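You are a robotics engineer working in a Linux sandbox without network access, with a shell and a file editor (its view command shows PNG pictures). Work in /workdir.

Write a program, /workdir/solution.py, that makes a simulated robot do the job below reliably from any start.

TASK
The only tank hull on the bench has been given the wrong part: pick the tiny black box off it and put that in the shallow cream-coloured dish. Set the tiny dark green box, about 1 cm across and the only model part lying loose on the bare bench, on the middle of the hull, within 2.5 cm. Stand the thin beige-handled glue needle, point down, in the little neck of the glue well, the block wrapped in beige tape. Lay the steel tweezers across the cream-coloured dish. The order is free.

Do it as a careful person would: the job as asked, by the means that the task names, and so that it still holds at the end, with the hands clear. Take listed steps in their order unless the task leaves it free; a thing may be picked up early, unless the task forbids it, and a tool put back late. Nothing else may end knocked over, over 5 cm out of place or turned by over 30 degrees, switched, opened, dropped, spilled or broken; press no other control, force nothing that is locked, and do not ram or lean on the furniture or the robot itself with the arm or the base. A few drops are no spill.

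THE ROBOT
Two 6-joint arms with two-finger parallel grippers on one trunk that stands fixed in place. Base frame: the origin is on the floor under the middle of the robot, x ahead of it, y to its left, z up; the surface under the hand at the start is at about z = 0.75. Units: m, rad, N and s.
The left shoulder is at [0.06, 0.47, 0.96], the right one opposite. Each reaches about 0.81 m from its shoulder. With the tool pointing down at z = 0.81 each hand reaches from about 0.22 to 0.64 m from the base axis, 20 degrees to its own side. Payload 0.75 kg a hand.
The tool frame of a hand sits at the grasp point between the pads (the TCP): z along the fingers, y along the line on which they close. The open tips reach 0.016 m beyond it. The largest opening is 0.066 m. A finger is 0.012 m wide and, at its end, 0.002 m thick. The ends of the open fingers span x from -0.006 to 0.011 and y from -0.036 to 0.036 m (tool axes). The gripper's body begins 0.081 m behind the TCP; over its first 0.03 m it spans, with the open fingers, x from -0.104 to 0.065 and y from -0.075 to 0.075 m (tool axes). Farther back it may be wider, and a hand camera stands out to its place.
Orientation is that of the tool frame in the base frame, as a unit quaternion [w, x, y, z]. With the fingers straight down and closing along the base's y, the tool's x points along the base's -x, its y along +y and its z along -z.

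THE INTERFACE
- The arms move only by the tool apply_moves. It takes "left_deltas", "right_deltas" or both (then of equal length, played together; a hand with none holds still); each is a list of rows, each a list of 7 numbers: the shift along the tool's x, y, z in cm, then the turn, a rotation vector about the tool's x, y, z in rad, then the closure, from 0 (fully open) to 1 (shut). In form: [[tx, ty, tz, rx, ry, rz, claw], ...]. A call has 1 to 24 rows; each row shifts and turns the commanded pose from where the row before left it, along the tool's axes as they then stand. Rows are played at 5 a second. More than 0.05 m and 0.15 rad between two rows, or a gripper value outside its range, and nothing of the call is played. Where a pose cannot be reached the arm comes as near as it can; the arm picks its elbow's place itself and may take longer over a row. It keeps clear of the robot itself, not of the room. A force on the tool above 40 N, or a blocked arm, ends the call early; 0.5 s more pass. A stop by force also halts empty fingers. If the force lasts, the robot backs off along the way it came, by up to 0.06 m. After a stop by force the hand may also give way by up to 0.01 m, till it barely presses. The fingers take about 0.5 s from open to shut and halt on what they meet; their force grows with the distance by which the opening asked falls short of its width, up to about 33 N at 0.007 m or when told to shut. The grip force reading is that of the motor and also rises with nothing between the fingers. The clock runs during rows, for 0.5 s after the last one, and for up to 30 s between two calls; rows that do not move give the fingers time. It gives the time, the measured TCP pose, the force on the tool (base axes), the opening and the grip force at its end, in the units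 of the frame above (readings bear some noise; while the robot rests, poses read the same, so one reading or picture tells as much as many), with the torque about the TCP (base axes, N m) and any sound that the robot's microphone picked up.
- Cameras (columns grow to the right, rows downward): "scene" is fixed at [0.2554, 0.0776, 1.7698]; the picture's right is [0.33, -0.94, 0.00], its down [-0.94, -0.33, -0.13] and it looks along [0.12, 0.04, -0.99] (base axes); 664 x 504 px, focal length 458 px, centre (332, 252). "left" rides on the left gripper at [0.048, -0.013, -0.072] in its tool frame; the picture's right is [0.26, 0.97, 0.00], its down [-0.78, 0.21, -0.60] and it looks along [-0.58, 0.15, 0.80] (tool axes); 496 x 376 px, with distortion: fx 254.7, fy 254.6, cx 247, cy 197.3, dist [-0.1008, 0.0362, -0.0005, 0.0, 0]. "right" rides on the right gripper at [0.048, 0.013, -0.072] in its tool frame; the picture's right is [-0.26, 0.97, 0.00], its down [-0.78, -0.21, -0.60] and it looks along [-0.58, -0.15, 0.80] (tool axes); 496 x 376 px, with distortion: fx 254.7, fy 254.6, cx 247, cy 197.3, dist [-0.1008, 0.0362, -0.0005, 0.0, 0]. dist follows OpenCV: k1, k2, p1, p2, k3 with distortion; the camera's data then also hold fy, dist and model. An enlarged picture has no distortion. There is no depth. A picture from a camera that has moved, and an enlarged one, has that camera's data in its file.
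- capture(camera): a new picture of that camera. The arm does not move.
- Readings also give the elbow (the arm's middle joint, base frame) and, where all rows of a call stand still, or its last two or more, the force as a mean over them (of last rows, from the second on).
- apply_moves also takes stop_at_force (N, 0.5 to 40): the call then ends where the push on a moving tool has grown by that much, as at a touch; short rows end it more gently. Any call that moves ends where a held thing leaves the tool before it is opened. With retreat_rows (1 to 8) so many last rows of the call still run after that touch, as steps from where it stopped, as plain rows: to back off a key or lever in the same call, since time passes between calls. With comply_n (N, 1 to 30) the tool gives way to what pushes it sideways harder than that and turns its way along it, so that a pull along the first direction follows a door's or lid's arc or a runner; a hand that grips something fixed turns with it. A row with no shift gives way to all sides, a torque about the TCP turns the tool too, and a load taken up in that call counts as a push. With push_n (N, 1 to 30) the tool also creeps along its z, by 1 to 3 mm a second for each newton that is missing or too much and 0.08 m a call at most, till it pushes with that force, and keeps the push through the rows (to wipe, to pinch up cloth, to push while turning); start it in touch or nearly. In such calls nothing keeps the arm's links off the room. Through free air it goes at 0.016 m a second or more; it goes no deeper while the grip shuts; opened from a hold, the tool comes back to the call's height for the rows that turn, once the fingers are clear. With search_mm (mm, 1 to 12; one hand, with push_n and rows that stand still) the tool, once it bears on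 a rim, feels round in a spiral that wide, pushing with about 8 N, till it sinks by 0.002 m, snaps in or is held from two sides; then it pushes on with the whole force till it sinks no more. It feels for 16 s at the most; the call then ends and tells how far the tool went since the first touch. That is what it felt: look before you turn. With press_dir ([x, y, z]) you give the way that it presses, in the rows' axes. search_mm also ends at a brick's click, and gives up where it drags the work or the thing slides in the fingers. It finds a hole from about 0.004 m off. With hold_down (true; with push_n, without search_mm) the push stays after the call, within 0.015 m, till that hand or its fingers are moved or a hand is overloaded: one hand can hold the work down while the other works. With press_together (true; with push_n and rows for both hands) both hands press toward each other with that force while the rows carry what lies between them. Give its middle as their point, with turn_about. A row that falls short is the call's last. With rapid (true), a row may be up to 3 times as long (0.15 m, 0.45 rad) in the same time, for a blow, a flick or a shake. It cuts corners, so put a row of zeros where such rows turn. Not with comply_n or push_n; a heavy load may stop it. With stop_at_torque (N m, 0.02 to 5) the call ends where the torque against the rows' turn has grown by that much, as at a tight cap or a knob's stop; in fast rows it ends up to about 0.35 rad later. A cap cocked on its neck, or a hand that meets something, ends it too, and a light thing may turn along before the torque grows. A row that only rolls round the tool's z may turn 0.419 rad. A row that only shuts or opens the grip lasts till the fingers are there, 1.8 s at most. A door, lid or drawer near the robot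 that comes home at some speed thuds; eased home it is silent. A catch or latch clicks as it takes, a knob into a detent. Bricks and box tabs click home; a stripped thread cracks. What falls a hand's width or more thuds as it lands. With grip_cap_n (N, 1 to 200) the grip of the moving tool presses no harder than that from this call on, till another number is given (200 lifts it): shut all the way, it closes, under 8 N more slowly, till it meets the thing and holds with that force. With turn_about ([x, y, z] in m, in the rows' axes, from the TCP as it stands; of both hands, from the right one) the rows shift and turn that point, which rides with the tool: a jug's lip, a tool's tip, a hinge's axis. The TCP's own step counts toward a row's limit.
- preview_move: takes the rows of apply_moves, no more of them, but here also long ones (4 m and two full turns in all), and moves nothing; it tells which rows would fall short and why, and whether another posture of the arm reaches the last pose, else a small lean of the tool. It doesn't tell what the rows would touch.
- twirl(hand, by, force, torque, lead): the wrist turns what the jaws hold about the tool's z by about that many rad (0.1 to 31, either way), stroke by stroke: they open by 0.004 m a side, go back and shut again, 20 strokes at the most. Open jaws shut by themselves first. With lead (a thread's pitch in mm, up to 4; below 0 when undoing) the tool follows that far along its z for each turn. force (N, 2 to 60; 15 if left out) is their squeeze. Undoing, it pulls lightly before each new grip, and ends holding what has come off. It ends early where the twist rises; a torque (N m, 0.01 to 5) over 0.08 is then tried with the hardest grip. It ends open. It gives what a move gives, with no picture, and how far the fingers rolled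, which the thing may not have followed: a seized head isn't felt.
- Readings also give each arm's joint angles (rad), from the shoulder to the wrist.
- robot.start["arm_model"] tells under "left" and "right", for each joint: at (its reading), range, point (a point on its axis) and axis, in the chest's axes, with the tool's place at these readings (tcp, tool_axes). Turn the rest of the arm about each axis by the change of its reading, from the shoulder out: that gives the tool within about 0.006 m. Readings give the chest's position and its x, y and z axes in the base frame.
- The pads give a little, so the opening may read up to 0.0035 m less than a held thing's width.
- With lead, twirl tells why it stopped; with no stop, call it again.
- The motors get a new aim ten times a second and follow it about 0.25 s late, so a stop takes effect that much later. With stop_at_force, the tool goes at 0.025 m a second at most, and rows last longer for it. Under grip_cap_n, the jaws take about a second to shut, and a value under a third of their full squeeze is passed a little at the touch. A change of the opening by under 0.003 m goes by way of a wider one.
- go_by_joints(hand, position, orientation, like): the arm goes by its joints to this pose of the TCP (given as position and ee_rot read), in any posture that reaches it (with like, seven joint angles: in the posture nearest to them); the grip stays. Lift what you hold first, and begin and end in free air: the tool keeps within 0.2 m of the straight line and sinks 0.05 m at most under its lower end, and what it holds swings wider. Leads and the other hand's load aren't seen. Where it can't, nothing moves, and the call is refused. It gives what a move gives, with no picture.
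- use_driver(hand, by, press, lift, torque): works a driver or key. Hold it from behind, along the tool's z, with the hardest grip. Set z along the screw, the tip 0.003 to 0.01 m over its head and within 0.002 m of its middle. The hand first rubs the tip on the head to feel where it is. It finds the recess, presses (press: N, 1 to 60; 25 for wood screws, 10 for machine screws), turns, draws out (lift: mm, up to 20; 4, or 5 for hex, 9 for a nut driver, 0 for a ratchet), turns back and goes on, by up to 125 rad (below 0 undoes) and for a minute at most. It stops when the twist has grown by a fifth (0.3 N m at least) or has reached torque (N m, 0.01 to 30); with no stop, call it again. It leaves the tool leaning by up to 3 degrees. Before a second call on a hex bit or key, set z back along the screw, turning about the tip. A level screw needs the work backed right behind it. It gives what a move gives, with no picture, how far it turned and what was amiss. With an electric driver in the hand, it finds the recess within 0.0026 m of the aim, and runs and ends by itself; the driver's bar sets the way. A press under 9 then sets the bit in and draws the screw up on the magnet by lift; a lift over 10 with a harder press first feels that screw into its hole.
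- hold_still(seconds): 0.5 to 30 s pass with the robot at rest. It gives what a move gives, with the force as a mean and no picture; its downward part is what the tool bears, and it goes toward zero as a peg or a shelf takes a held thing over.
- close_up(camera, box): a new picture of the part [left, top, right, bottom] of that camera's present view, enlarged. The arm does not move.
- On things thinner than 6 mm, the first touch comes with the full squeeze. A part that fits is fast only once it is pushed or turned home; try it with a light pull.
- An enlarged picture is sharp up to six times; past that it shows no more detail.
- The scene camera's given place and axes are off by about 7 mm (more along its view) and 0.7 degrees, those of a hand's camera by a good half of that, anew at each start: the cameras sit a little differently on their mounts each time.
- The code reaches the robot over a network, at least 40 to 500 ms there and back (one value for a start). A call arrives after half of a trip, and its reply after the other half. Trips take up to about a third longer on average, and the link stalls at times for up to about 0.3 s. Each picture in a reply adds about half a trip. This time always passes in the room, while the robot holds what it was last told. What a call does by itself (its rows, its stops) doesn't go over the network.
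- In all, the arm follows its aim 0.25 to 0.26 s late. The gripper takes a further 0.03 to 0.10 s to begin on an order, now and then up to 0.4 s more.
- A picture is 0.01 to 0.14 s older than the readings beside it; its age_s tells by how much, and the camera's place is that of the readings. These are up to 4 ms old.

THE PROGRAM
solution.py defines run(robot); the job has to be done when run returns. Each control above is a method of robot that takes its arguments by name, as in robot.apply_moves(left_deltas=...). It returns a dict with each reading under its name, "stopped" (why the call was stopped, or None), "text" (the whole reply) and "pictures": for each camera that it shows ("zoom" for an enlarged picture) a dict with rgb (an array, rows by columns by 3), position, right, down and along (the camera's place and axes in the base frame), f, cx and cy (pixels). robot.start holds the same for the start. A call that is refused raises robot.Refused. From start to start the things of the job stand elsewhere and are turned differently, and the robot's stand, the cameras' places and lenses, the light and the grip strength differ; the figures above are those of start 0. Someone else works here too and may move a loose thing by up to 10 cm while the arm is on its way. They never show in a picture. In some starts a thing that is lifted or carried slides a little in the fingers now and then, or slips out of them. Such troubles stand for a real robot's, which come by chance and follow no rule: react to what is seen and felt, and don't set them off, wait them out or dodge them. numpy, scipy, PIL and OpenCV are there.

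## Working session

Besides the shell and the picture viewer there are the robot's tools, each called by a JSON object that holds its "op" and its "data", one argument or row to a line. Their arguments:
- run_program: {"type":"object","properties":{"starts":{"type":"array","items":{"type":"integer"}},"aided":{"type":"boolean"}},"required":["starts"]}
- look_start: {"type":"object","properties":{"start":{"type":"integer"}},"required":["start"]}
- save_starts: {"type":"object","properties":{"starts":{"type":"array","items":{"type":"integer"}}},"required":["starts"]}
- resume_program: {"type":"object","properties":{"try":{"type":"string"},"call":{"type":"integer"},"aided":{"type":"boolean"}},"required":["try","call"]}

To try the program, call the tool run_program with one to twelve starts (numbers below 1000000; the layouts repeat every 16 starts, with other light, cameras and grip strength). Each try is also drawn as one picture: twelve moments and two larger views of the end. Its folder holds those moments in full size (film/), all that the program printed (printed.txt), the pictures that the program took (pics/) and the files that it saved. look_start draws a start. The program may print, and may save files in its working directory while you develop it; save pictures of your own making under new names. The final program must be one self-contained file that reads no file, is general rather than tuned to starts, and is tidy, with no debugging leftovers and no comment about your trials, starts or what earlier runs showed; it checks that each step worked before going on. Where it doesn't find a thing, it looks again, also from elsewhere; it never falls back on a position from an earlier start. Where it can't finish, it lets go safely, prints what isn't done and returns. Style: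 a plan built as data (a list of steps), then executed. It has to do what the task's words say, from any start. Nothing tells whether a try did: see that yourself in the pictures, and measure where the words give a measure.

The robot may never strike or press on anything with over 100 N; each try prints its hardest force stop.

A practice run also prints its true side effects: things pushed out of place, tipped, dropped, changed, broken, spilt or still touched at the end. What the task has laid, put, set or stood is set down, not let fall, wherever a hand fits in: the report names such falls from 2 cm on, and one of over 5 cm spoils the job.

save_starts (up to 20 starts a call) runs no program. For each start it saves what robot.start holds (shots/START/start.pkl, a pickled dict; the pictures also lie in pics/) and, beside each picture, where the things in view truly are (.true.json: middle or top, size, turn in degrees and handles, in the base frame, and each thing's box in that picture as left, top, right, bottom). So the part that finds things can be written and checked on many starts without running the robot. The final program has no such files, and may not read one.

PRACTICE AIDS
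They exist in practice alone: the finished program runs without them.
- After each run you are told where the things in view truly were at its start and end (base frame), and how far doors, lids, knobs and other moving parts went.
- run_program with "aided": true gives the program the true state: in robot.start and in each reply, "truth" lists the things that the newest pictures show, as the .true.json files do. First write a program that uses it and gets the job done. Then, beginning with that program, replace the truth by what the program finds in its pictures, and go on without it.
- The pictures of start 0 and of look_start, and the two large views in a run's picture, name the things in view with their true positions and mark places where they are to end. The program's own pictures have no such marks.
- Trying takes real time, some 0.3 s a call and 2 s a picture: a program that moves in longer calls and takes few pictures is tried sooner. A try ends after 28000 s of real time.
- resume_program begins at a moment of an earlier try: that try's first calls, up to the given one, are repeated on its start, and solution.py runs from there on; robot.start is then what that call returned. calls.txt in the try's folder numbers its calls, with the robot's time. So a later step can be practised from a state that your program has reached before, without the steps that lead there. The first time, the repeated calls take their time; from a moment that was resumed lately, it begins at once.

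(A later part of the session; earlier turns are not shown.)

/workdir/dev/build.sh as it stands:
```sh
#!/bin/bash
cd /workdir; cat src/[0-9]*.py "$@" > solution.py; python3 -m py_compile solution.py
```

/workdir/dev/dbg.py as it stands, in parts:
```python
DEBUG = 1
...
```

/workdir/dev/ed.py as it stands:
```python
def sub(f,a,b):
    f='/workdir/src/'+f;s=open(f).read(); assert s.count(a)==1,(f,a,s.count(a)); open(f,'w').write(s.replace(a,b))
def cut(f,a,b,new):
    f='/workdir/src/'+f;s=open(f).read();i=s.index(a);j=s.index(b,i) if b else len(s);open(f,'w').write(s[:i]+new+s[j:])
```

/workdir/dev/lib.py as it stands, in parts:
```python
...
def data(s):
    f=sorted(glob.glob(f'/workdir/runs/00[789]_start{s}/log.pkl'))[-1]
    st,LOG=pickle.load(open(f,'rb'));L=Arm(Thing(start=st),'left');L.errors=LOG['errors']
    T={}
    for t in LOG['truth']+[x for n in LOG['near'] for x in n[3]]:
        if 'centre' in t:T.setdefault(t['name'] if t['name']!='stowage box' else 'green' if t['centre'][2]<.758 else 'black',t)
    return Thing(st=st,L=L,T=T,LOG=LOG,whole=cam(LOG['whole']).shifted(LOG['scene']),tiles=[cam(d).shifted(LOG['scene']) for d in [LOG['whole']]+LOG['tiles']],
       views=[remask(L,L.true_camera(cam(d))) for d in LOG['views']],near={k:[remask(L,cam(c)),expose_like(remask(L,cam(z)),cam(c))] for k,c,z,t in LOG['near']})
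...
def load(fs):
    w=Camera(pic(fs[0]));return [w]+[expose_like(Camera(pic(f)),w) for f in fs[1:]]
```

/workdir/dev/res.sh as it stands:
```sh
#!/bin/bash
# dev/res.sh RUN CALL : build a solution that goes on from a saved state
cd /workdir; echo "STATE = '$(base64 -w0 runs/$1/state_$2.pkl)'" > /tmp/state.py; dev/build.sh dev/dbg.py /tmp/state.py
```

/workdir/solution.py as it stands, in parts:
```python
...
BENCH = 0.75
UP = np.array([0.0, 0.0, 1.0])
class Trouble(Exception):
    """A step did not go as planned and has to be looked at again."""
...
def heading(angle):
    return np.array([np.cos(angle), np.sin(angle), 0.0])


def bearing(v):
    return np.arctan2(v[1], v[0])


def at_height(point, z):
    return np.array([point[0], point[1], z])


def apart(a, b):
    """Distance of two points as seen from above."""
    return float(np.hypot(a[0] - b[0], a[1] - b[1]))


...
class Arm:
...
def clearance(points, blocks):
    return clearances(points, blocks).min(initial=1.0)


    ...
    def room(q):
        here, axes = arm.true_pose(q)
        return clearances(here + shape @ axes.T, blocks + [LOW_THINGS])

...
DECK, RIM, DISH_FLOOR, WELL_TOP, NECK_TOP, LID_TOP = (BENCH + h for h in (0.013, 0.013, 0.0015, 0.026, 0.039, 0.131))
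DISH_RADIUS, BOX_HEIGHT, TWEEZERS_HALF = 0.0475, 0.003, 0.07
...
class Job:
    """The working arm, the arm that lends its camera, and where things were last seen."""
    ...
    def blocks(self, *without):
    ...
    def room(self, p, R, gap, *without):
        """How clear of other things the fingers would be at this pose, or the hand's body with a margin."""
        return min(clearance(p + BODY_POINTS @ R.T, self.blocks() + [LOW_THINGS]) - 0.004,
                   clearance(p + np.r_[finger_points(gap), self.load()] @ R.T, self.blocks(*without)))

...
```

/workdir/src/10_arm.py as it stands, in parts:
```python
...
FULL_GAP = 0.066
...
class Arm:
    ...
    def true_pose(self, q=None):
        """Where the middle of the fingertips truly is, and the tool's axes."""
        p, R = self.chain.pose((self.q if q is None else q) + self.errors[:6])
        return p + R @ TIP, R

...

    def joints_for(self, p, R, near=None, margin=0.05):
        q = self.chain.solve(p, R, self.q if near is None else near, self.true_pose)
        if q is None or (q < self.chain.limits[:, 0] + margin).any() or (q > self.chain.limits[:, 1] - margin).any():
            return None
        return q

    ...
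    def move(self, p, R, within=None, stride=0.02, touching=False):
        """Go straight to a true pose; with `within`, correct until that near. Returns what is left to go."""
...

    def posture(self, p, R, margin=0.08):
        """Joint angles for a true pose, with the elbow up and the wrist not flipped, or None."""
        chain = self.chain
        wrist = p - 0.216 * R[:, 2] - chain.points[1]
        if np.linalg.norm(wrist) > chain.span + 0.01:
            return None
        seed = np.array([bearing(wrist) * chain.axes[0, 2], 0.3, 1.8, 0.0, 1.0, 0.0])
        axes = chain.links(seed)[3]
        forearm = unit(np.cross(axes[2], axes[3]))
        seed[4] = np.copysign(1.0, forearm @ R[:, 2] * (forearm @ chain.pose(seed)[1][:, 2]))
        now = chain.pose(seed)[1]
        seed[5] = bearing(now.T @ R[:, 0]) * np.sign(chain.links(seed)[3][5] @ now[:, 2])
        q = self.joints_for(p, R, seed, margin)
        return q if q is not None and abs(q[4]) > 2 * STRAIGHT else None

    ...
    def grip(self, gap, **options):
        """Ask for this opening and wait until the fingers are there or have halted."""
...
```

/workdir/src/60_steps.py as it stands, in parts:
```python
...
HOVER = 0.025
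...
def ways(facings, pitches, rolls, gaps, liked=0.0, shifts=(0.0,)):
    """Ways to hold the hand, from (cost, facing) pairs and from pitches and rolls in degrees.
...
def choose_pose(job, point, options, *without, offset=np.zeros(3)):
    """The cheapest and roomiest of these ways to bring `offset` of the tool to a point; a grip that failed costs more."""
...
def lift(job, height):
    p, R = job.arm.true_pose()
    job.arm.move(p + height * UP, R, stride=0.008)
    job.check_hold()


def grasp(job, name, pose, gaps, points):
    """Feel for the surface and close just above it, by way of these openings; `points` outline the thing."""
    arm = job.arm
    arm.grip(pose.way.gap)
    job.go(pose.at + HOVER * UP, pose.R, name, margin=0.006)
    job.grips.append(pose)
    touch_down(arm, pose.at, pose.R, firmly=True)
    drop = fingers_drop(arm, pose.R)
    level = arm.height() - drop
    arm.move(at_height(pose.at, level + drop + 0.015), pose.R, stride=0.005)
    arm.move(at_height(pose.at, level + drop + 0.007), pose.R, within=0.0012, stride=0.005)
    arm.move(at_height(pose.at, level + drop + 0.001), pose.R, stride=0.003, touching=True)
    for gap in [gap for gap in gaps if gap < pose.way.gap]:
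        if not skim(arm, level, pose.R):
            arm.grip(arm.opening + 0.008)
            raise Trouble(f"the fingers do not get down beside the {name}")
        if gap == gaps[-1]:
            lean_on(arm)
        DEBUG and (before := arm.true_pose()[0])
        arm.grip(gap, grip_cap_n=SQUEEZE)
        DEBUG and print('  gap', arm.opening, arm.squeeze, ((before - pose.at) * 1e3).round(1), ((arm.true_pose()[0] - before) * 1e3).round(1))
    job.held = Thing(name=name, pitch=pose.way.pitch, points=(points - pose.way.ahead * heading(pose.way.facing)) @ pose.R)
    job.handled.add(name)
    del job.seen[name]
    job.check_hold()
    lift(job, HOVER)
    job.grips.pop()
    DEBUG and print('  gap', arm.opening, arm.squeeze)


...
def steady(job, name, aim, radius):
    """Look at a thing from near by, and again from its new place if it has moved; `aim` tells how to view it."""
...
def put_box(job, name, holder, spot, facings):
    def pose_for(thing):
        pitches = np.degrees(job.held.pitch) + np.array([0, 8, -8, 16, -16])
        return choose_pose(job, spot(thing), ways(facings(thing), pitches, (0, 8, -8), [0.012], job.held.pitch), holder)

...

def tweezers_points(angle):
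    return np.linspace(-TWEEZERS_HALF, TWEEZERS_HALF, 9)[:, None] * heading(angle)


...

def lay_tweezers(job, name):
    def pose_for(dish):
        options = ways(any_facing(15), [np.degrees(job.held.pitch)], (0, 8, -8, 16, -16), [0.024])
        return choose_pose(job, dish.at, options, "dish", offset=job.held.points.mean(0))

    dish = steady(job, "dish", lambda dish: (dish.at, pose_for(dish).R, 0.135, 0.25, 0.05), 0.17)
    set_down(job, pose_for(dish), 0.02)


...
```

```bash
cd /workdir/dev; export OMP_NUM_THREADS=1; python3 - <<'E'
from ed import *
sub('10_arm.py','def posture(self, p, R, margin=0.08):','def posture(self, p, R):')
sub('10_arm.py','q = self.joints_for(p, R, seed, margin)','q = self.joints_for(p, R, seed)')
sub('10_arm.py','near=None, margin=0.05):','near=None, margin=0.04):')
sub('60_steps.py','''def grasp(job, name, pose, gaps, points):
    """Feel for the surface and close just above it, by way of these openings; `points` outline the thing."""
''','''def close_on(job, name, pose, gaps):
    """Feel for the surface and close just above it, by way of these openings."""
''')
sub('60_steps.py','''    job.held = Thing(name=name, pitch''','''

def grasp(job, name, pose, gaps, points):
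    """Close on a thing and lift it; `points` outline it."""
    close_on(job, name, pose, gaps)
    job.held = Thing(name=name, pitch''')
sub('60_steps.py','''    DEBUG and print('  gap', arm.opening, arm.squeeze)
''','''    DEBUG and print('  gap', job.arm.opening, job.arm.squeeze)
''')
sub('60_steps.py','np.array([0, 8, -8, 16, -16])','np.arange(-32, 33, 8)')
cut('60_steps.py','def tweezers_points','def lay_tweezers','''TWEEZERS_GAPS = 0.024, 0.015, 0.008


def tweezers_points(angle, shift=0.0):
    """Points along tweezers that lie at this angle, measured from the spot `shift` beyond their middle."""
    return (np.linspace(-TWEEZERS_HALF, TWEEZERS_HALF, 9) - shift)[:, None] * heading(angle)


def tweezers_pose(job, tweezers, most_skew, skew_cost=1.0, shift=0.0):
    """The hand rather comes askew, so that the jaws turn the tweezers, than leaning far to one side."""
    point = at_height(tweezers.at + shift * heading(tweezers.angle), tweezers.level)
    pitches, rolls, ends = np.arange(-40, 41, 5), (0, 5, -5, 10, -10), (tweezers.angle, tweezers.angle + np.pi)
    shifts = (0.0,) if shift else (0.0, 0.02, -0.02)
    options = ways([(0.0, end) for end in ends], pitches, rolls, TWEEZERS_GAPS[:2], shifts=shifts)
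    options += ways([(3.0, end) for end in ends], pitches, np.r_[-40:-14:5, 15:41:5], TWEEZERS_GAPS[:2], shifts=shifts)
    for skew in np.radians([side * angle for angle in (15, 30, 45, 55, 62) for side in (1, -1) if angle <= most_skew]):
        swept = np.concatenate([point + tweezers_points(tweezers.angle + part * skew, shift) for part in (0.5, 1.0)])
        if tweezers.level == BENCH and clearance(swept, job.blocks("tweezers")) > 0.008:
            gap = min(FULL_GAP, TWEEZERS_GAPS[0] + 0.03 * np.tan(abs(skew)))
            for roll in rolls:
                facings = [(skew_cost * abs(skew) * (1 + abs(roll) / 15), end + skew) for end in ends]
                options += ways(facings, pitches, [roll], [gap])
    pose = choose_pose(job, point, options, "tweezers", *["dish"] * int(tweezers.level == RIM))
    # A hand that leans far gets only the blades' upper edges and must not squeeze them hard.
    pose.gaps = 0.036, *TWEEZERS_GAPS, 0.0006 if abs(pose.way.roll) < 0.2 else 0.0022
    return pose


def draw_nearer(job, name):
    """Pinch the tweezers wherever the hand reaches them, and slide them toward the shoulder as far as there is room."""
    arm, tweezers, choices = job.arm, job.seen[name], []
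    inward = bearing(arm.chain.points[0] - tweezers.at)
    for shift in np.copysign([0.0, 0.025, 0.04, 0.052], np.cos(tweezers.angle - inward)):
        with contextlib.suppress(Trouble):
            pose = tweezers_pose(job, tweezers, 62, shift=shift)
            choices.append((pose.cost + 12 * abs(shift), shift * np.sign(np.cos(pose.way.facing - tweezers.angle)), pose))
    if not choices:
        raise Trouble(f"the hand does not reach the {name}")
    _, shift, pose = min(choices, key=lambda choice: choice[0])
    points = pose.at + tweezers_points(pose.way.facing, shift)

    def clear(slide):
        return job.room(pose.at + slide, pose.R, 0.012, name) > 0 and clearance(points + slide, job.blocks(name)) > 0.008

    slides = [slide for veer in (0.0, 0.4, -0.4, 0.8, -0.8)
              for slide in itertools.takewhile(clear, np.arange(0.01, 0.045 + abs(shift), 0.01)[:, None] * heading(inward + veer))]
    slide = max(slides, key=lambda slide: slide @ heading(inward), default=np.zeros(3))
    DEBUG and print('  slide', shift, slide.round(3))
    close_on(job, name, pose, pose.gaps)
    arm.move(arm.true_pose()[0] + slide + 0.003 * UP, pose.R, stride=0.006, touching=True)
    arm.grip(0.012)
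    lift(job, HOVER)


def pick_tweezers(job, name):
    job.arm.grip(FULL_GAP)
    from_above = job.seen[name]
    try:
        within_grasp = tweezers_pose(job, from_above, 45).cost < 4.2
    except Trouble:
        within_grasp = False
    if not within_grasp:
        draw_nearer(job, name)
        raise Trouble(f"the {name} lay too far off and need a new grip")
    tweezers = steady(job, name, lambda tweezers: (tweezers.at, tweezers_pose(job, tweezers, 45, 8.0).R, 0.19, 0.45, 0.075), 0.19)
    # Their ends show better from above than from near by.
    slide = (from_above.at - tweezers.at) @ heading(tweezers.angle) * heading(tweezers.angle)
    if apart(tweezers.at + slide, from_above.at) < 0.005 and np.linalg.norm(slide) < 0.025:
        tweezers.at = tweezers.at + slide
    pose = tweezers_pose(job, tweezers, 45)
    grasp(job, name, pose, pose.gaps, tweezers_points(pose.way.facing))


''')
E
cat > /tmp/tw.py <<'E'
import sys,time; sys.path.insert(0,'/workdir/dev')
from lib import *
import solution as S
S.DEBUG=0
def one(job,t):
    t0=time.time();r=[]
    for a in [(45,1,0)]+[(62,1,s) for s in np.copysign([0,.025,.04,.052],np.cos(t.angle-bearing(job.arm.chain.points[0]-t.at)))]:
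        try:
            p=tweezers_pose(job,t,*a);r.append('%d/%d/%d/%d(%.1f)'%((np.degrees(p.way.facing-t.angle)+90)%180-90,*np.round(np.degrees(p.way[2:4])),p.way.ahead*1e3,p.cost+12*abs(a[2])))
        except Trouble:r.append('-')
    return ' '.join(r)+' %.0fs'%(time.time()-t0)
for s in (8,9,4,13):
    D=data(s);job=Job(Thing(start=D.st,Refused=KeyError));job.arm.errors=D.L.errors
    job.map=D.tiles; job.lids,job.seen=pickle.load(open(f'/tmp/seen{s}.pkl','rb'))
    print(s,one(job,job.seen['tweezers']),flush=True)
    if s==9:
        for d in (.70,.72,.735,.75):
            for off in (0,30,50,65,85):
                t=Thing(at=at_height(job.arm.chain.points[0]+d*heading(-.53),BENCH),angle=-.53+np.radians(off),level=BENCH)
                print('  ',d,off,one(job,t),flush=True)
E
./build.sh dev/dbg.py; python3 /tmp/tw.py
```

```text
8 -45/35/-10/0(3.2) -62/35/0/0(2.5) 62/-30/-5/0(3.2) 62/35/0/0(3.0) 62/35/0/0(3.4) 13s
9 -30/-25/5/0(2.3) -55/35/0/0(2.0) -62/35/-5/0(3.1) -62/35/-10/0(4.4) 62/-25/-10/0(3.9) 12s
   0.7 0 0/35/0/0(1.3) 0/35/0/0(1.3) 0/35/0/0(1.1) 0/30/0/0(1.1) 0/30/0/0(1.1) 5s
   0.7 30 -15/35/0/0(1.7) -15/35/0/0(1.7) 0/30/-10/0(1.5) 0/-25/10/0(1.6) 0/-20/10/0(1.7) 8s
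   0.7 50 -45/35/0/0(2.1) -45/35/0/0(2.1) -30/-30/5/0(2.2) -62/35/0/0(2.4) -62/35/0/0(3.1) 11s
   0.7 65 -45/35/-5/0(2.7) -55/35/0/0(2.3) -45/-30/5/0(2.7) -45/-25/10/0(3.3) -45/-25/10/0(3.8) 12s
   0.7 85 0/0/-35/0(4.7) -62/35/-5/0(3.1) -62/35/-5/0(3.6) 62/-30/-10/0(4.0) 62/35/5/0(4.0) 13s
   0.72 0 0/35/0/-20(1.8) 0/35/0/-20(1.8) 0/35/0/0(1.5) 0/35/0/0(1.4) 0/30/0/0(1.4) 7s
   0.72 30 0/35/-10/-20(2.4) 0/35/-10/-20(2.4) -15/35/0/0(2.0) 0/30/-10/0(2.0) 0/25/-10/0(2.2) 10s
   0.72 50 0/20/-30/-20(5.8) 0/20/-30/-20(5.8) -45/35/0/0(2.5) -62/35/0/0(2.8) -62/35/0/0(3.1) 18s
   0.72 65 0/15/-35/-20(6.7) -55/40/-10/0(5.1) -55/40/0/0(3.5) -55/-35/0/0(3.6) -55/-30/5/0(4.0) 18s
   0.72 85 0/0/40/0(6.9) 0/0/40/0(6.9) 0/0/-40/0(7.0) 0/0/-40/0(7.2) 0/0/-40/0(7.3) 21s
   0.735 0 0/40/0/-20(2.8) 0/40/0/-20(2.8) 0/40/0/0(2.4) 0/35/0/0(1.7) 0/35/0/0(1.6) 9s
   0.735 30 0/-30/25/20(6.7) 0/-30/25/20(6.7) -30/40/0/0(3.0) -15/35/0/0(2.2) -15/-30/5/0(2.3) 16s
   0.735 50 - - -45/40/-10/0(5.1) -45/-35/0/0(3.5) -62/35/0/0(3.1) 17s
   0.735 65 - - - -55/40/-10/0(5.6) -55/40/-5/0(4.8) 18s
   0.735 85 - - - - - 19s
   0.75 0 - - - 0/40/0/0(2.6) 0/35/0/0(1.9) 19s
   0.75 30 - - - -30/40/0/0(3.3) -15/35/-5/0(2.7) 17s
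   0.75 50 - - - - -55/40/0/0(3.9) 22s
   0.75 65 - - - - - 22s
   0.75 85 - - - - - 21s
4 45/30/0/0(1.4) 45/30/0/0(1.4) 0/-5/-10/0(1.5) 0/-5/-10/0(1.6) 0/0/-10/0(1.7) 20s
13 0/35/-5/0(1.4) 0/35/-5/0(1.4) 0/30/-10/0(1.2) 0/30/-10/0(1.3) 0/25/-5/0(1.3) 7s
```

```bash
cd /workdir/dev; export OMP_NUM_THREADS=1; python3 - <<'E'
from ed import *
sub('60_steps.py','''    try:
        within_grasp = tweezers_pose(job, from_above, 45).cost < 4.2
    except Trouble:
        within_grasp = False
    if not within_grasp:
        draw_nearer(job, name)
''','''    if too_far(job, from_above):
        draw_nearer(job, name)
''')
sub('60_steps.py','''def draw_nearer(job, name):''','''def too_far(job, tweezers):
    """Whether the tweezers lie so far out on the bench that there is no good grip of them."""
    if tweezers.level != BENCH or apart(tweezers.at, job.arm.chain.points[0]) < job.arm.chain.span + 0.055:
        return False
    with contextlib.suppress(Trouble):
        return tweezers_pose(job, tweezers, 45).cost > 2.2
    return True


def draw_nearer(job, name):''')
sub('60_steps.py','''            choices.append((pose.cost + 12 * abs(shift), shift * np.sign(np.cos(pose.way.facing - tweezers.angle)), pose))
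''','''            choices.append((pose.cost + 12 * abs(shift), shift, pose))
''')
sub('60_steps.py','''    points = pose.at + tweezers_points(pose.way.facing, shift)
''','''    shift = shift * np.sign(np.cos(pose.way.facing - tweezers.angle)) + pose.way.ahead
    points = pose.at + tweezers_points(pose.way.facing, shift)
''')
E
./res.sh 035_start105 181; grep -n "^18[0-9] " ../runs/035_start105/calls.txt
```

```text
180:180 321.6 s apply_moves
181:181 322.9 s apply_moves
182:182 324.5 s apply_moves
183:183 330.1 s apply_moves
184:184 333.0 s apply_moves
185:185 333.2 s capture
186:186 333.4 s close_up
187:187 333.7 s close_up
188:188 334.0 s close_up
189:189 334.3 s close_up
```

{"op": "resume_program", "data": {
  "try": "035_start105",
  "call": 181
}}

```text
start 105: the program ran to its end; ended at 627 s after 168 calls; force stops 0; side effects: none; picture: runs/036_start105/film.png
truly, at the start (base frame, m): glue needle middle [0.32, 0.136, 0.752], turned 0.0 degrees; taped glue well middle [0.356, 0.043, 0.769], turned 4.0 degrees; stowage box middle [0.43, 0.17, 0.765], turned -90.0 degrees; dish flaps top [0.475, 0.369, 0.751], turned -158.0 degrees; glue-stained reject hull middle [0.43, 0.17, 0.759], turned 0.0 degrees; steel tweezers middle [0.641, 0.094, 0.754], turned 14.0 degrees; taped flap dish middle [0.475, 0.369, 0.756], turned -158.0 degrees; lid middle [0.474, -0.002, 0.868], turned 70.0 degrees; lid middle [0.5, 0.05, 0.878], turned -134.0 degrees; black dipping cap middle [0.274, 0.023, 0.754], turned -90.0 degrees; hook dish middle [0.261, -0.063, 0.757], turned -90.0 degrees; glue bottle middle [0.474, -0.002, 0.811], turned 70.0 degrees; glue remover bottle middle [0.5, 0.05, 0.816], turned -134.0 degrees; wheel dish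 middle [0.407, -0.079, 0.757], turned -90.0 degrees; spare wheel middle [0.423, -0.055, 0.753], turned -90.0 degrees; plate dish middle [0.33, -0.134, 0.757], turned -90.0 degrees
truly, at the end (base frame, m): glue needle middle [0.347, 0.04, 0.788], turned 67.0 degrees; taped glue well middle [0.356, 0.043, 0.769], turned 4.0 degrees; stowage box middle [0.453, 0.368, 0.753], turned 164.0 degrees; dish flaps top [0.474, 0.365, 0.751], turned -159.0 degrees; stowage box middle [0.439, 0.169, 0.765], turned -91.0 degrees; glue-stained reject hull middle [0.439, 0.169, 0.759], turned 0.0 degrees; steel tweezers middle [0.472, 0.357, 0.766], turned 30.0 degrees; taped flap dish middle [0.474, 0.365, 0.756], turned -159.0 degrees; counting scale middle [0.31, -0.68, 0.759], turned -87.0 degrees; reject bin middle [0.555, -0.47, 0.813], turned -90.0 degrees; counting scale tare button middle [0.227, -0.739, 0.769], slid to -0.0 (shut 0.0, open 0.002); hatch dish middle [0.286, -0.221, 0.757], turned -90.0 degrees; masking tape middle [0.605, -0.32, 0.762], turned -90.0 degrees
truly, parts that move: tweezer arm turns from 0 (shut) to 6 (open) degrees: -0 at the start, -0 to 6.1 on the way, -0 at the end; drying fan vanes turns from 0 (shut) to 180 (open) degrees: 0 at the start, 0 to 0 on the way, 0 at the end; dial turns from 0 (shut) to 355 (open) degrees: 0 at the start, 0 to 0 on the way, 0 at the end; counting scale tare button slides from 0 (shut) to 2 (open) mm: -0 at the start, -0 to -0 on the way, -0 at the end
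Trouble: the tweezers lay too far off and need a new grip
Trouble? no; placed [True, True, np.True_, np.True_]
```

```bash
cd /workdir; cat > dev/tw.sh <<'E'
#!/bin/bash
# dev/tw.sh RUN... : the tweezers' part of each log
for r in "$@"; do echo "#### $r"; awk '/== tweezers/{p=1} /== needle/{p=0} p' /workdir/runs/$r/full.txt | grep -v "see \(hull\|dish\|well\|black\|green\|needle\)\|skim\|lean" | cut -c1-100; done
E
chmod +x dev/tw.sh; dev/tw.sh 036_start105; dev/build.sh dev/dbg.py
```

```text
#### 036_start105
== tweezers 1 333.0
  axes [-27.  40.   0.] [66, 0, 2] 3.37
  axes [153. -35.   0.] [66, 0, 3] 3.47
  slide -0.04 [-0.048  0.064  0.   ]
  touch [0.3, -0.2] -0.2 [0.7 0.4] [-17.9, 12.0, 6.7]
  gap 0.0364 0.1 [ 0.9 -0.1  3.6] [-0.7 -2.6 -1.3]
  gap 0.0237 0.3 [ 0.2 -2.7  2.3] [0.2 0.2 0. ]
  gap 0.0154 0.8 [ 0.4 -2.5  2.3] [-0.3 -0.4 -0.1]
  gap 0.0094 0.4 [ 0.1 -2.9  2.2] [-0.  -0.7 -0.1]
  gap 0.001 27.5 [ 0.1 -3.7  2.1] [-0.5 -0.4  0.1]
Trouble: the tweezers lay too far off and need a new grip
-- call 42
  see tweezers ([0.6598, 0.1173, 0.753], 332, 0.97, False)
== tweezers 2 428.5
  axes [332.  35.   0.] [24, 0, 11] 1.22
  axes [332.  35.   0.] [24, 0, 11] 1.22
  see tweezers ([0.6567, 0.118, 0.753], 333, 0.99, False)
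  axes [333.  35.   0.] [24, 0, 11] 1.23
  touch [0.3, -1.0, -1.1] -1.1 [-0.6  0.4] [-15.8, 10.7, 9.1]
  gap 0.0147 0.0 [ 1.  -2.4  2.1] [-0.1  0.  -0.4]
  gap 0.0075 0.5 [ 0.9 -2.4  1.7] [-0.1 -0.3 -0.1]
  gap 0.0032 14.6 [ 0.9 -2.7  1.6] [ 0.  -0.6  0.4]
  gap 0.0032 14.6
  axes [30. 35.  0.] [24, 0, 24] 0.71
  axes [30. 35.  0.] [24, 0, 24] 0.72
  touch [-0.1, -1.3, -1.8] -1.8 [ 0.2 -0.6] [-8.7, 4.6, 8.9]
-- call 92
  see tweezers ([0.4651, 0.3603, 0.766], 30, 0.84, np.True_)
```

{"op": "run_program", "data": {
  "starts": [168,184,121,137,109,110,111,112,113,114]
}}

```text
start 168: the program ran to its end; ended at 580 s after 327 calls; force stops 0; side effects: none; picture: runs/037_start168/film.png
truly, at the start (base frame, m): glue needle middle [0.32, 0.136, 0.752], turned 0.0 degrees; taped glue well middle [0.327, 0.0, 0.769], turned -90.0 degrees; stowage box middle [0.43, 0.17, 0.765], turned -90.0 degrees; dish flaps top [0.634, 0.259, 0.751], turned 117.0 degrees; glue-stained reject hull middle [0.43, 0.17, 0.759], turned 0.0 degrees; steel tweezers middle [0.646, 0.118, 0.754], turned -125.0 degrees; taped flap dish middle [0.634, 0.259, 0.756], turned 117.0 degrees; lid middle [0.474, -0.002, 0.868], turned 70.0 degrees; lid middle [0.5, 0.05, 0.878], turned -134.0 degrees; glue bottle middle [0.474, -0.002, 0.811], turned 70.0 degrees; hatch cover middle [0.383, -0.066, 0.752], turned -90.0 degrees; hatch cover middle [0.387, -0.082, 0.755], turned 110.0 degrees; hatch cover middle [0.395, -0.06, 0.752], turned -50.0 degrees; hatch cover middle [0.404, -0.069, 0.755], turned -20.0 degrees; hatch cover middle [0.396, -0.092, 0.755], turned -80.0 degrees; wheel dish middle [0.407, -0.079, 0.757], turned -90.0 degrees
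truly, at the end (base frame, m): glue needle middle [0.323, 0.008, 0.788], turned 23.0 degrees; taped glue well middle [0.327, 0.0, 0.769], turned -90.0 degrees; dish flaps top [0.632, 0.26, 0.751], turned 117.0 degrees; stowage box middle [0.434, 0.17, 0.765], turned -90.0 degrees; glue-stained reject hull middle [0.429, 0.17, 0.759], turned 0.0 degrees; steel tweezers middle [0.626, 0.259, 0.767], turned -150.0 degrees; taped flap dish middle [0.632, 0.26, 0.756], turned 117.0 degrees; counting scale middle [0.31, -0.68, 0.759], turned -87.0 degrees; reject bin middle [0.555, -0.47, 0.813], turned -90.0 degrees; counting scale tare button middle [0.227, -0.739, 0.769], slid to -0.0 (shut 0.0, open 0.002); hatch dish middle [0.286, -0.221, 0.757], turned -90.0 degrees; masking tape middle [0.605, -0.32, 0.762], turned -90.0 degrees
truly, parts that move: tweezer arm turns from 0 (shut) to 6 (open) degrees: -0 at the start, -0 to 6.1 on the way, -0 at the end; counting scale tare button slides from 0 (shut) to 2 (open) mm: -0 at the start, -0 to -0 on the way, -0 at the end
Trouble: the tweezers lay too far off and need a new grip
Trouble: the fingers do not hold the needle

start 184: the program ran to its end; ended at 540 s after 279 calls; force stops 0; side effects: none; picture: runs/037_start184/film.png
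truly, at the start (base frame, m): glue needle middle [0.32, 0.136, 0.752], turned 0.0 degrees; taped glue well middle [0.327, 0.0, 0.769], turned -90.0 degrees; stowage box middle [0.43, 0.17, 0.765], turned -90.0 degrees; dish flaps top [0.634, 0.259, 0.751], turned 117.0 degrees; glue-stained reject hull middle [0.43, 0.17, 0.759], turned 0.0 degrees; steel tweezers middle [0.646, 0.118, 0.754], turned -125.0 degrees; taped flap dish middle [0.634, 0.259, 0.756], turned 117.0 degrees; lid middle [0.474, -0.002, 0.868], turned 70.0 degrees; lid middle [0.5, 0.05, 0.878], turned -134.0 degrees; glue bottle middle [0.474, -0.002, 0.811], turned 70.0 degrees; hatch cover middle [0.383, -0.066, 0.752], turned -90.0 degrees; hatch cover middle [0.387, -0.082, 0.755], turned 110.0 degrees; hatch cover middle [0.395, -0.06, 0.752], turned -50.0 degrees; hatch cover middle [0.404, -0.069, 0.755], turned -20.0 degrees; hatch cover middle [0.396, -0.091, 0.755], turned -80.0 degrees; wheel dish middle [0.407, -0.079, 0.757], turned -90.0 degrees
truly, at the end (base frame, m): glue needle middle [0.326, 0.0, 0.788], turned 67.0 degrees; taped glue well middle [0.327, 0.0, 0.769], turned -90.0 degrees; dish flaps top [0.633, 0.256, 0.751], turned 117.0 degrees; stowage box middle [0.437, 0.17, 0.765], turned -90.0 degrees; glue-stained reject hull middle [0.437, 0.169, 0.759], turned 0.0 degrees; steel tweezers middle [0.629, 0.259, 0.767], turned 165.0 degrees; taped flap dish middle [0.633, 0.256, 0.756], turned 117.0 degrees; counting scale middle [0.31, -0.68, 0.759], turned -87.0 degrees; reject bin middle [0.555, -0.47, 0.813], turned -90.0 degrees; counting scale tare button middle [0.227, -0.739, 0.769], slid to -0.0 (shut 0.0, open 0.002); hatch dish middle [0.286,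 -0.22, 0.757], turned -90.0 degrees; masking tape middle [0.605, -0.32, 0.762], turned -90.0 degrees
truly, parts that move: tweezer arm turns from 0 (shut) to 6 (open) degrees: -0 at the start, -0 to 6.1 on the way, -0 at the end; drying fan vanes turns from 0 (shut) to 180 (open) degrees: 0 at the start, 0 to 0 on the way, 0 at the end; dial turns from 0 (shut) to 355 (open) degrees: 0 at the start, 0 to 0 on the way, 0 at the end; counting scale tare button slides from 0 (shut) to 2 (open) mm: -0 at the start, -0 to -0 on the way, -0 at the end
Trouble: the left arm was stopped: stopped in row 2 (left hand): the held thing left the tool; the commanded pose is now the measured one

start 121: the program ran to its end; ended at 573 s after 326 calls; force stops 0; side effects: none; picture: runs/037_start121/film.png
truly, at the start (base frame, m): glue needle middle [0.32, 0.136, 0.752], turned 0.0 degrees; taped glue well middle [0.356, 0.043, 0.769], turned 4.0 degrees; stowage box middle [0.43, 0.17, 0.765], turned -90.0 degrees; dish flaps top [0.475, 0.369, 0.751], turned -158.0 degrees; stowage box middle [0.261, 0.277, 0.751], turned 172.0 degrees; glue-stained reject hull middle [0.43, 0.17, 0.759], turned 0.0 degrees; steel tweezers middle [0.641, 0.094, 0.754], turned 14.0 degrees; taped flap dish middle [0.475, 0.369, 0.756], turned -158.0 degrees; lid middle [0.474, -0.002, 0.868], turned 70.0 degrees; lid middle [0.5, 0.05, 0.878], turned -134.0 degrees; glue bottle middle [0.474, -0.002, 0.811], turned 70.0 degrees; hatch cover middle [0.383, -0.066, 0.752], turned -90.0 degrees; hatch cover middle [0.395, -0.06, 0.752], turned -50.0 degrees; hatch cover middle [0.387, -0.082, 0.755], turned 110.0 degrees; hatch cover middle [0.404, -0.069, 0.755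], turned -20.0 degrees; glue remover bottle middle [0.5, 0.05, 0.816], turned -134.0 degrees
truly, at the end (base frame, m): glue needle middle [0.347, 0.044, 0.788], turned 71.0 degrees; taped glue well middle [0.356, 0.043, 0.769], turned 4.0 degrees; stowage box middle [0.452, 0.371, 0.753], turned -15.0 degrees; dish flaps top [0.475, 0.366, 0.751], turned -158.0 degrees; stowage box middle [0.431, 0.17, 0.765], turned -93.0 degrees; glue-stained reject hull middle [0.432, 0.169, 0.759], turned 0.0 degrees; steel tweezers middle [0.477, 0.359, 0.766], turned 16.0 degrees; taped flap dish middle [0.475, 0.366, 0.756], turned -158.0 degrees; counting scale middle [0.31, -0.68, 0.759], turned -87.0 degrees; counting scale tare button middle [0.227, -0.739, 0.769], slid to -0.0 (shut 0.0, open 0.002); reject bin middle [0.555, -0.47, 0.813], turned -90.0 degrees; hatch dish middle [0.286, -0.22, 0.757], turned -90.0 degrees; masking tape middle [0.605, -0.32, 0.762], turned -90.0 degrees
truly, parts that move: dial turns from 0 (shut) to 355 (open) degrees: 0 at the start, 0 to 0 on the way, 0 at the end; tweezer arm turns from 0 (shut) to 6 (open) degrees: -0 at the start, -0 to 6.1 on the way, -0 at the end; counting scale tare button slides from 0 (shut) to 2 (open) mm: -0 at the start, -0 to -0 on the way, -0 at the end
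Trouble: the fingers do not hold the tweezers

start 137: the program ran to its end; ended at 726 s after 339 calls; force stops 0; side effects: none; picture: runs/037_start137/film.png
truly, at the start (base frame, m): glue needle middle [0.32, 0.136, 0.752], turned 0.0 degrees; taped glue well middle [0.356, 0.043, 0.769], turned 4.0 degrees; stowage box middle [0.43, 0.17, 0.765], turned -90.0 degrees; dish flaps top [0.475, 0.369, 0.751], turned -158.0 degrees; glue-stained reject hull middle [0.43, 0.17, 0.759], turned 0.0 degrees; steel tweezers middle [0.641, 0.094, 0.754], turned 14.0 degrees; taped flap dish middle [0.475, 0.369, 0.756], turned -158.0 degrees; lid middle [0.474, -0.002, 0.868], turned 70.0 degrees; black dipping cap middle [0.274, 0.023, 0.754], turned -90.0 degrees; lid middle [0.5, 0.05, 0.878], turned -134.0 degrees; hook dish middle [0.261, -0.062, 0.757], turned -90.0 degrees; glue bottle middle [0.474, -0.002, 0.811], turned 70.0 degrees; glue remover bottle middle [0.5, 0.05, 0.816], turned -134.0 degrees; wheel dish middle [0.407, -0.079, 0.757], turned -90.0 degrees; spare wheel middle [0.423, -0.055, 0.753], turned -90.0 degrees; spare wheel middle [0.45, 0.35, 0.753], turned -158.0 degrees
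truly, at the end (base frame, m): glue needle middle [0.348, 0.045, 0.788], turned -23.0 degrees; taped glue well middle [0.356, 0.043, 0.769], turned 4.0 degrees; dish flaps top [0.474, 0.366, 0.751], turned -158.0 degrees; stowage box middle [0.436, 0.17, 0.765], turned -91.0 degrees; glue-stained reject hull middle [0.438, 0.169, 0.759], turned 0.0 degrees; steel tweezers middle [0.474, 0.361, 0.766], turned 15.0 degrees; taped flap dish middle [0.474, 0.366, 0.756], turned -158.0 degrees; counting scale middle [0.31, -0.68, 0.759], turned -87.0 degrees; reject bin middle [0.555, -0.47, 0.813], turned -90.0 degrees; counting scale tare button middle [0.227, -0.739, 0.769], slid to -0.0 (shut 0.0, open 0.002); hatch dish middle [0.286, -0.22, 0.757], turned -90.0 degrees; masking tape middle [0.605, -0.32, 0.762], turned -90.0 degrees
truly, parts that move: tweezer arm turns from 0 (shut) to 6 (open) degrees: -0 at the start, -0 to 6.1 on the way, -0 at the end; dial turns from 0 (shut) to 355 (open) degrees: 0 at the start, 0 to 0 on the way, 0 at the end; counting scale tare button slides from 0 (shut) to 2 (open) mm: -0 at the start, -0 to -0 on the way, -0 at the end
Trouble: the tweezers lay too far off and need a new grip
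Trouble: the fingers do not hold the needle

start 109: the program ran to its end; ended at 466 s after 249 calls; force stops 0; side effects: none; picture: runs/037_start109/film.png
truly, at the start (base frame, m): glue needle middle [0.32, 0.136, 0.752], turned 0.0 degrees; taped glue well middle [0.327, 0.0, 0.769], turned -90.0 degrees; stowage box middle [0.43, 0.17, 0.765], turned -90.0 degrees; dish flaps top [0.475, 0.38, 0.751], turned 20.0 degrees; stowage box middle [0.408, 0.292, 0.751], turned 131.0 degrees; glue-stained reject hull middle [0.43, 0.17, 0.759], turned 0.0 degrees; steel tweezers middle [0.631, 0.09, 0.754], turned -39.0 degrees; taped flap dish middle [0.475, 0.38, 0.756], turned 20.0 degrees; lid middle [0.474, -0.002, 0.868], turned 70.0 degrees; lid middle [0.5, 0.05, 0.878], turned -134.0 degrees; glue bottle middle [0.474, -0.002, 0.811], turned 70.0 degrees; glue remover bottle middle [0.5, 0.05, 0.816], turned -134.0 degrees; hatch cover middle [0.395, -0.06, 0.752], turned -50.0 degrees; hatch cover middle [0.383, -0.066, 0.752], turned -90.0 degrees; black dipping cap middle [0.274, 0.023, 0.754], turned -90.0 degrees; hatch cover middle [0.404, -0.069, 0.755], turned -20.0 degrees
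truly, at the end (base frame, m): glue needle middle [0.321, 0.005, 0.789], turned 67.0 degrees; taped glue well middle [0.327, 0.0, 0.769], turned -90.0 degrees; stowage box middle [0.5, 0.377, 0.753], turned 165.0 degrees; dish flaps top [0.476, 0.383, 0.751], turned 21.0 degrees; stowage box middle [0.435, 0.17, 0.765], turned -89.0 degrees; glue-stained reject hull middle [0.433, 0.169, 0.759], turned 0.0 degrees; steel tweezers middle [0.472, 0.383, 0.766], turned -60.0 degrees; taped flap dish middle [0.476, 0.383, 0.756], turned 21.0 degrees; counting scale middle [0.31, -0.68, 0.759], turned -87.0 degrees; reject bin middle [0.555, -0.47, 0.813], turned -90.0 degrees; counting scale tare button middle [0.227, -0.739, 0.769], slid to -0.0 (shut 0.0, open 0.002); hatch dish middle [0.286, -0.221, 0.757], turned -90.0 degrees; masking tape middle [0.605, -0.32, 0.762], turned -90.0 degrees; dial middle [0.59, 0.71, 0.798], turned to 0.0 degrees (shut 0.0, open 355.0)
truly, parts that move: dial turns from 0 (shut) to 355 (open) degrees: 0 at the start, 0 to 0 on the way, 0 at the end; tweezer arm turns from 0 (shut) to 6 (open) degrees: -0 at the start, -0 to 6.1 on the way, -0 at the end; counting scale tare button slides from 0 (shut) to 2 (open) mm: -0 at the start, -0 to -0 on the way, -0 at the end

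start 110: the program ran to its end; ended at 499 s after 259 calls; force stops 0; side effects: none; picture: runs/037_start110/film.png
truly, at the start (base frame, m): glue needle middle [0.32, 0.136, 0.752], turned 0.0 degrees; taped glue well middle [0.327, 0.0, 0.769], turned -90.0 degrees; stowage box middle [0.43, 0.17, 0.765], turned -90.0 degrees; dish flaps top [0.46, 0.342, 0.751], turned -82.0 degrees; stowage box middle [0.419, 0.271, 0.751], turned -68.0 degrees; glue-stained reject hull middle [0.43, 0.17, 0.759], turned 0.0 degrees; steel tweezers middle [0.66, 0.236, 0.754], turned 167.0 degrees; taped flap dish middle [0.46, 0.342, 0.756], turned -82.0 degrees; lid middle [0.474, -0.002, 0.868], turned 70.0 degrees; lid middle [0.5, 0.05, 0.878], turned -134.0 degrees; glue bottle middle [0.474, -0.002, 0.811], turned 70.0 degrees; glue remover bottle middle [0.5, 0.05, 0.816], turned -134.0 degrees; hatch cover middle [0.383, -0.066, 0.752], turned -90.0 degrees; hatch cover middle [0.395, -0.06, 0.752], turned -50.0 degrees; mud flap middle [0.458, 0.364, 0.754], turned -162.0 degrees; hatch cover middle [0.404, -0.069, 0.755], turned -20.0 degrees
truly, at the end (base frame, m): glue needle middle [0.326, 0.0, 0.788], turned 43.0 degrees; taped glue well middle [0.327, 0.0, 0.769], turned -90.0 degrees; stowage box middle [0.454, 0.317, 0.753], turned 165.0 degrees; dish flaps top [0.46, 0.339, 0.751], turned -83.0 degrees; stowage box middle [0.429, 0.17, 0.765], turned -90.0 degrees; glue-stained reject hull middle [0.429, 0.17, 0.759], turned 0.0 degrees; steel tweezers middle [0.454, 0.339, 0.767], turned -164.0 degrees; taped flap dish middle [0.46, 0.339, 0.756], turned -83.0 degrees; counting scale middle [0.31, -0.68, 0.759], turned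 -87.0 degrees; reject bin middle [0.555, -0.47, 0.813], turned -90.0 degrees; counting scale tare button middle [0.227, -0.739, 0.769], slid to -0.0 (shut 0.0, open 0.002); hatch dish middle [0.286, -0.221, 0.757], turned -90.0 degrees; masking tape middle [0.605, -0.32, 0.762], turned -90.0 degrees
truly, parts that move: counting scale tare button slides from 0 (shut) to 2 (open) mm: -0 at the start, -0 to -0 on the way, -0 at the end; dial turns from 0 (shut) to 355 (open) degrees: 0 at the start, 0 to 0 on the way, 0 at the end; tweezer arm turns from 0 (shut) to 6 (open) degrees: -0 at the start, -0 to 6.1 on the way, -0 at the end

start 111: the program ran to its end; ended at 459 s after 264 calls; force stops 0; side effects: none; picture: runs/037_start111/film.png
truly, at the start (base frame, m): glue needle middle [0.32, 0.136, 0.752], turned 0.0 degrees; taped glue well middle [0.327, 0.0, 0.769], turned -90.0 degrees; stowage box middle [0.43, 0.17, 0.765], turned -90.0 degrees; dish flaps top [0.447, 0.261, 0.751], turned 13.0 degrees; glue-stained reject hull middle [0.43, 0.17, 0.759], turned 0.0 degrees; steel tweezers middle [0.605, 0.15, 0.754], turned 123.0 degrees; taped flap dish middle [0.447, 0.261, 0.756], turned 13.0 degrees; lid middle [0.474, -0.002, 0.868], turned 70.0 degrees; lid middle [0.5, 0.05, 0.878], turned -134.0 degrees; black dipping cap middle [0.274, 0.023, 0.754], turned -90.0 degrees; hook dish middle [0.261, -0.063, 0.757], turned -90.0 degrees; hatch cover middle [0.428, 0.287, 0.752], turned 13.0 degrees; glue bottle middle [0.474, -0.002, 0.811], turned 70.0 degrees; mud flap middle [0.43, 0.267, 0.754], turned 112.0 degrees; mud flap middle [0.431, 0.268, 0.752], turned 46.0 degrees; plate dish middle [0.33, -0.134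, 0.757], turned -90.0 degrees
truly, at the end (base frame, m): glue needle middle [0.323, 0.008, 0.788], turned 67.0 degrees; taped glue well middle [0.327, 0.0, 0.769], turned -90.0 degrees; stowage box middle [0.469, 0.244, 0.753], turned 165.0 degrees; dish flaps top [0.448, 0.261, 0.751], turned 13.0 degrees; stowage box middle [0.427, 0.171, 0.765], turned -89.0 degrees; glue-stained reject hull middle [0.429, 0.171, 0.759], turned 0.0 degrees; steel tweezers middle [0.443, 0.26, 0.767], turned -165.0 degrees; taped flap dish middle [0.448, 0.261, 0.756], turned 13.0 degrees; counting scale middle [0.31, -0.68, 0.759], turned -87.0 degrees; reject bin middle [0.555, -0.47, 0.813], turned -90.0 degrees; counting scale tare button middle [0.227, -0.739, 0.769], slid to -0.0 (shut 0.0, open 0.002); hatch dish middle [0.286, -0.221, 0.757], turned -90.0 degrees; masking tape middle [0.605, -0.32, 0.762], turned -90.0 degrees; plate dish middle [0.33, -0.134, 0.757], turned -90.0 degrees
truly, parts that move: dial turns from 0 (shut) to 355 (open) degrees: 0 at the start, 0 to 0 on the way, 0 at the end; tweezer arm turns from 0 (shut) to 6 (open) degrees: -0 at the start, -0 to 6.1 on the way, -0 at the end; counting scale tare button slides from 0 (shut) to 2 (open) mm: -0 at the start, -0 to -0 on the way, -0 at the end

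start 112: the program ran to its end; ended at 539 s after 272 calls; force stops 0; side effects: none; picture: runs/037_start112/film.png
truly, at the start (base frame, m): glue needle middle [0.32, 0.136, 0.752], turned 0.0 degrees; taped glue well middle [0.327, 0.0, 0.769], turned -90.0 degrees; stowage box middle [0.43, 0.17, 0.765], turned -90.0 degrees; dish flaps top [0.495, 0.288, 0.751], turned 132.0 degrees; glue-stained reject hull middle [0.43, 0.17, 0.759], turned 0.0 degrees; steel tweezers middle [0.668, 0.197, 0.754], turned 152.0 degrees; taped flap dish middle [0.495, 0.288, 0.756], turned 132.0 degrees; lid middle [0.474, -0.002, 0.868], turned 70.0 degrees; lid middle [0.5, 0.05, 0.878], turned -134.0 degrees; glue bottle middle [0.474, -0.002, 0.811], turned 70.0 degrees; hatch cover middle [0.387, -0.082, 0.755], turned 110.0 degrees; hatch cover middle [0.383, -0.066, 0.752], turned -90.0 degrees; hatch cover middle [0.395, -0.06, 0.752], turned -50.0 degrees; hatch cover middle [0.404, -0.069, 0.755], turned -20.0 degrees; hatch cover middle [0.396, -0.092, 0.755], turned -80.0 degrees; wheel dish middle [0.407, -0.079, 0.757], turned -90.0 degrees
truly, at the end (base frame, m): glue needle middle [0.326, 0.0, 0.788], turned 27.0 degrees; taped glue well middle [0.327, 0.0, 0.769], turned -90.0 degrees; dish flaps top [0.496, 0.288, 0.751], turned 132.0 degrees; stowage box middle [0.437, 0.166, 0.765], turned 90.0 degrees; glue-stained reject hull middle [0.435, 0.166, 0.759], turned -1.0 degrees; steel tweezers middle [0.49, 0.292, 0.767], turned -180.0 degrees; taped flap dish middle [0.496, 0.288, 0.756], turned 132.0 degrees; counting scale middle [0.31, -0.68, 0.759], turned -87.0 degrees; reject bin middle [0.555, -0.47, 0.813], turned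 -90.0 degrees; counting scale tare button middle [0.227, -0.739, 0.769], slid to -0.0 (shut 0.0, open 0.002); hatch dish middle [0.286, -0.221, 0.757], turned -90.0 degrees; masking tape middle [0.605, -0.32, 0.762], turned -90.0 degrees; dial middle [0.59, 0.71, 0.798], turned to 0.0 degrees (shut 0.0, open 355.0); plate dish middle [0.33, -0.134, 0.757], turned -90.0 degrees
truly, parts that move: dial turns from 0 (shut) to 355 (open) degrees: 0 at the start, 0 to 0 on the way, 0 at the end; tweezer arm turns from 0 (shut) to 6 (open) degrees: -0 at the start, -0 to 6.1 on the way, -0 at the end; counting scale tare button slides from 0 (shut) to 2 (open) mm: -0 at the start, -0 to -0 on the way, -0 at the end

start 113: the program ran to its end; ended at 433 s after 273 calls; force stops 0; side effects: none; picture: runs/037_start113/film.png
truly, at the start (base frame, m): glue needle middle [0.32, 0.136, 0.752], turned 0.0 degrees; taped glue well middle [0.327, 0.0, 0.769], turned -90.0 degrees; stowage box middle [0.43, 0.17, 0.765], turned -90.0 degrees; dish flaps top [0.485, 0.325, 0.751], turned 75.0 degrees; stowage box middle [0.302, 0.309, 0.751], turned -29.0 degrees; glue-stained reject hull middle [0.43, 0.17, 0.759], turned 0.0 degrees; steel tweezers middle [0.626, 0.149, 0.754], turned 23.0 degrees; taped flap dish middle [0.485, 0.325, 0.756], turned 75.0 degrees; lid middle [0.474, -0.002, 0.868], turned 70.0 degrees; black dipping cap middle [0.274, 0.023, 0.754], turned -90.0 degrees; lid middle [0.5, 0.05, 0.878], turned -134.0 degrees; hook dish middle [0.261, -0.062, 0.757], turned -90.0 degrees; glue bottle middle [0.474, -0.002, 0.811], turned 70.0 degrees; hatch cover middle [0.395, -0.06, 0.752], turned -50.0 degrees; hatch cover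 middle [0.387, -0.093, 0.752], turned 30.0 degrees; wheel dish middle [0.407, -0.079, 0.757], turned -90.0 degrees
truly, at the end (base frame, m): glue needle middle [0.327, 0.001, 0.788], turned 76.0 degrees; taped glue well middle [0.327, 0.0, 0.769], turned -90.0 degrees; stowage box middle [0.503, 0.345, 0.753], turned 164.0 degrees; dish flaps top [0.487, 0.328, 0.751], turned 76.0 degrees; stowage box middle [0.436, 0.168, 0.765], turned 89.0 degrees; glue-stained reject hull middle [0.433, 0.169, 0.759], turned 0.0 degrees; steel tweezers middle [0.487, 0.324, 0.767], turned -45.0 degrees; taped flap dish middle [0.487, 0.328, 0.756], turned 76.0 degrees; counting scale middle [0.31, -0.68, 0.759], turned -87.0 degrees; counting scale tare button middle [0.227, -0.739, 0.769], slid to -0.0 (shut 0.0, open 0.002); reject bin middle [0.555, -0.47, 0.813], turned -90.0 degrees; hatch dish middle [0.286, -0.22, 0.757], turned -90.0 degrees; dial middle [0.59, 0.71, 0.798], turned to 0.0 degrees (shut 0.0, open 355.0); masking tape middle [0.605, -0.32, 0.762], turned -90.0 degrees
truly, parts that move: dial turns from 0 (shut) to 355 (open) degrees: 0 at the start, 0 to 0 on the way, 0 at the end; tweezer arm turns from 0 (shut) to 6 (open) degrees: -0 at the start, -0 to 6.1 on the way, -0 at the end; counting scale tare button slides from 0 (shut) to 2 (open) mm: -0 at the start, -0 to -0 on the way, -0 at the end

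start 114: the program ran to its end; ended at 404 s after 237 calls; force stops 0; side effects: none; picture: runs/037_start114/film.png
truly, at the start (base frame, m): glue needle middle [0.32, 0.136, 0.752], turned 0.0 degrees; taped glue well middle [0.366, 0.051, 0.769], turned 82.0 degrees; stowage box middle [0.43, 0.17, 0.765], turned -90.0 degrees; dish flaps top [0.397, 0.263, 0.751], turned -86.0 degrees; glue-stained reject hull middle [0.43, 0.17, 0.759], turned 0.0 degrees; steel tweezers middle [0.58, 0.132, 0.754], turned 153.0 degrees; taped flap dish middle [0.397, 0.263, 0.756], turned -86.0 degrees; lid middle [0.474, -0.002, 0.868], turned 70.0 degrees; lid middle [0.5, 0.05, 0.878], turned -134.0 degrees; glue bottle middle [0.474, -0.002, 0.811], turned 70.0 degrees; hatch cover middle [0.383, -0.066, 0.752], turned -90.0 degrees; hatch cover middle [0.387, -0.082, 0.755], turned 110.0 degrees; hatch cover middle [0.395, -0.06, 0.752], turned -50.0 degrees; hatch cover middle [0.404, -0.069, 0.755], turned -20.0 degrees; spare wheel middle [0.387, -0.081, 0.753], turned -90.0 degrees; hatch cover middle [0.396, -0.092, 0.755], turned -80.0 degrees
truly, at the end (base frame, m): glue needle middle [0.369, 0.043, 0.788], turned 86.0 degrees; taped glue well middle [0.366, 0.051, 0.769], turned 82.0 degrees; stowage box middle [0.385, 0.244, 0.753], turned 134.0 degrees; dish flaps top [0.399, 0.263, 0.751], turned -87.0 degrees; stowage box middle [0.43, 0.169, 0.765], turned -89.0 degrees; glue-stained reject hull middle [0.43, 0.169, 0.759], turned 0.0 degrees; steel tweezers middle [0.395, 0.265, 0.767], turned 179.0 degrees; taped flap dish middle [0.399, 0.263, 0.756], turned -87.0 degrees; counting scale middle [0.31, -0.68, 0.759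], turned -87.0 degrees; reject bin middle [0.555, -0.47, 0.813], turned -90.0 degrees; counting scale tare button middle [0.227, -0.739, 0.769], slid to -0.0 (shut 0.0, open 0.002); hatch dish middle [0.286, -0.221, 0.757], turned -90.0 degrees; masking tape middle [0.605, -0.32, 0.762], turned -90.0 degrees; plate dish middle [0.33, -0.134, 0.757], turned -90.0 degrees
truly, parts that move: dial turns from 0 (shut) to 355 (open) degrees: 0 at the start, 0 to 0 on the way, 0 at the end; tweezer arm turns from 0 (shut) to 6 (open) degrees: -0 at the start, -0 to 6.1 on the way, -0 at the end; counting scale tare button slides from 0 (shut) to 2 (open) mm: -0 at the start, -0 to -0 on the way, -0 at the end
```

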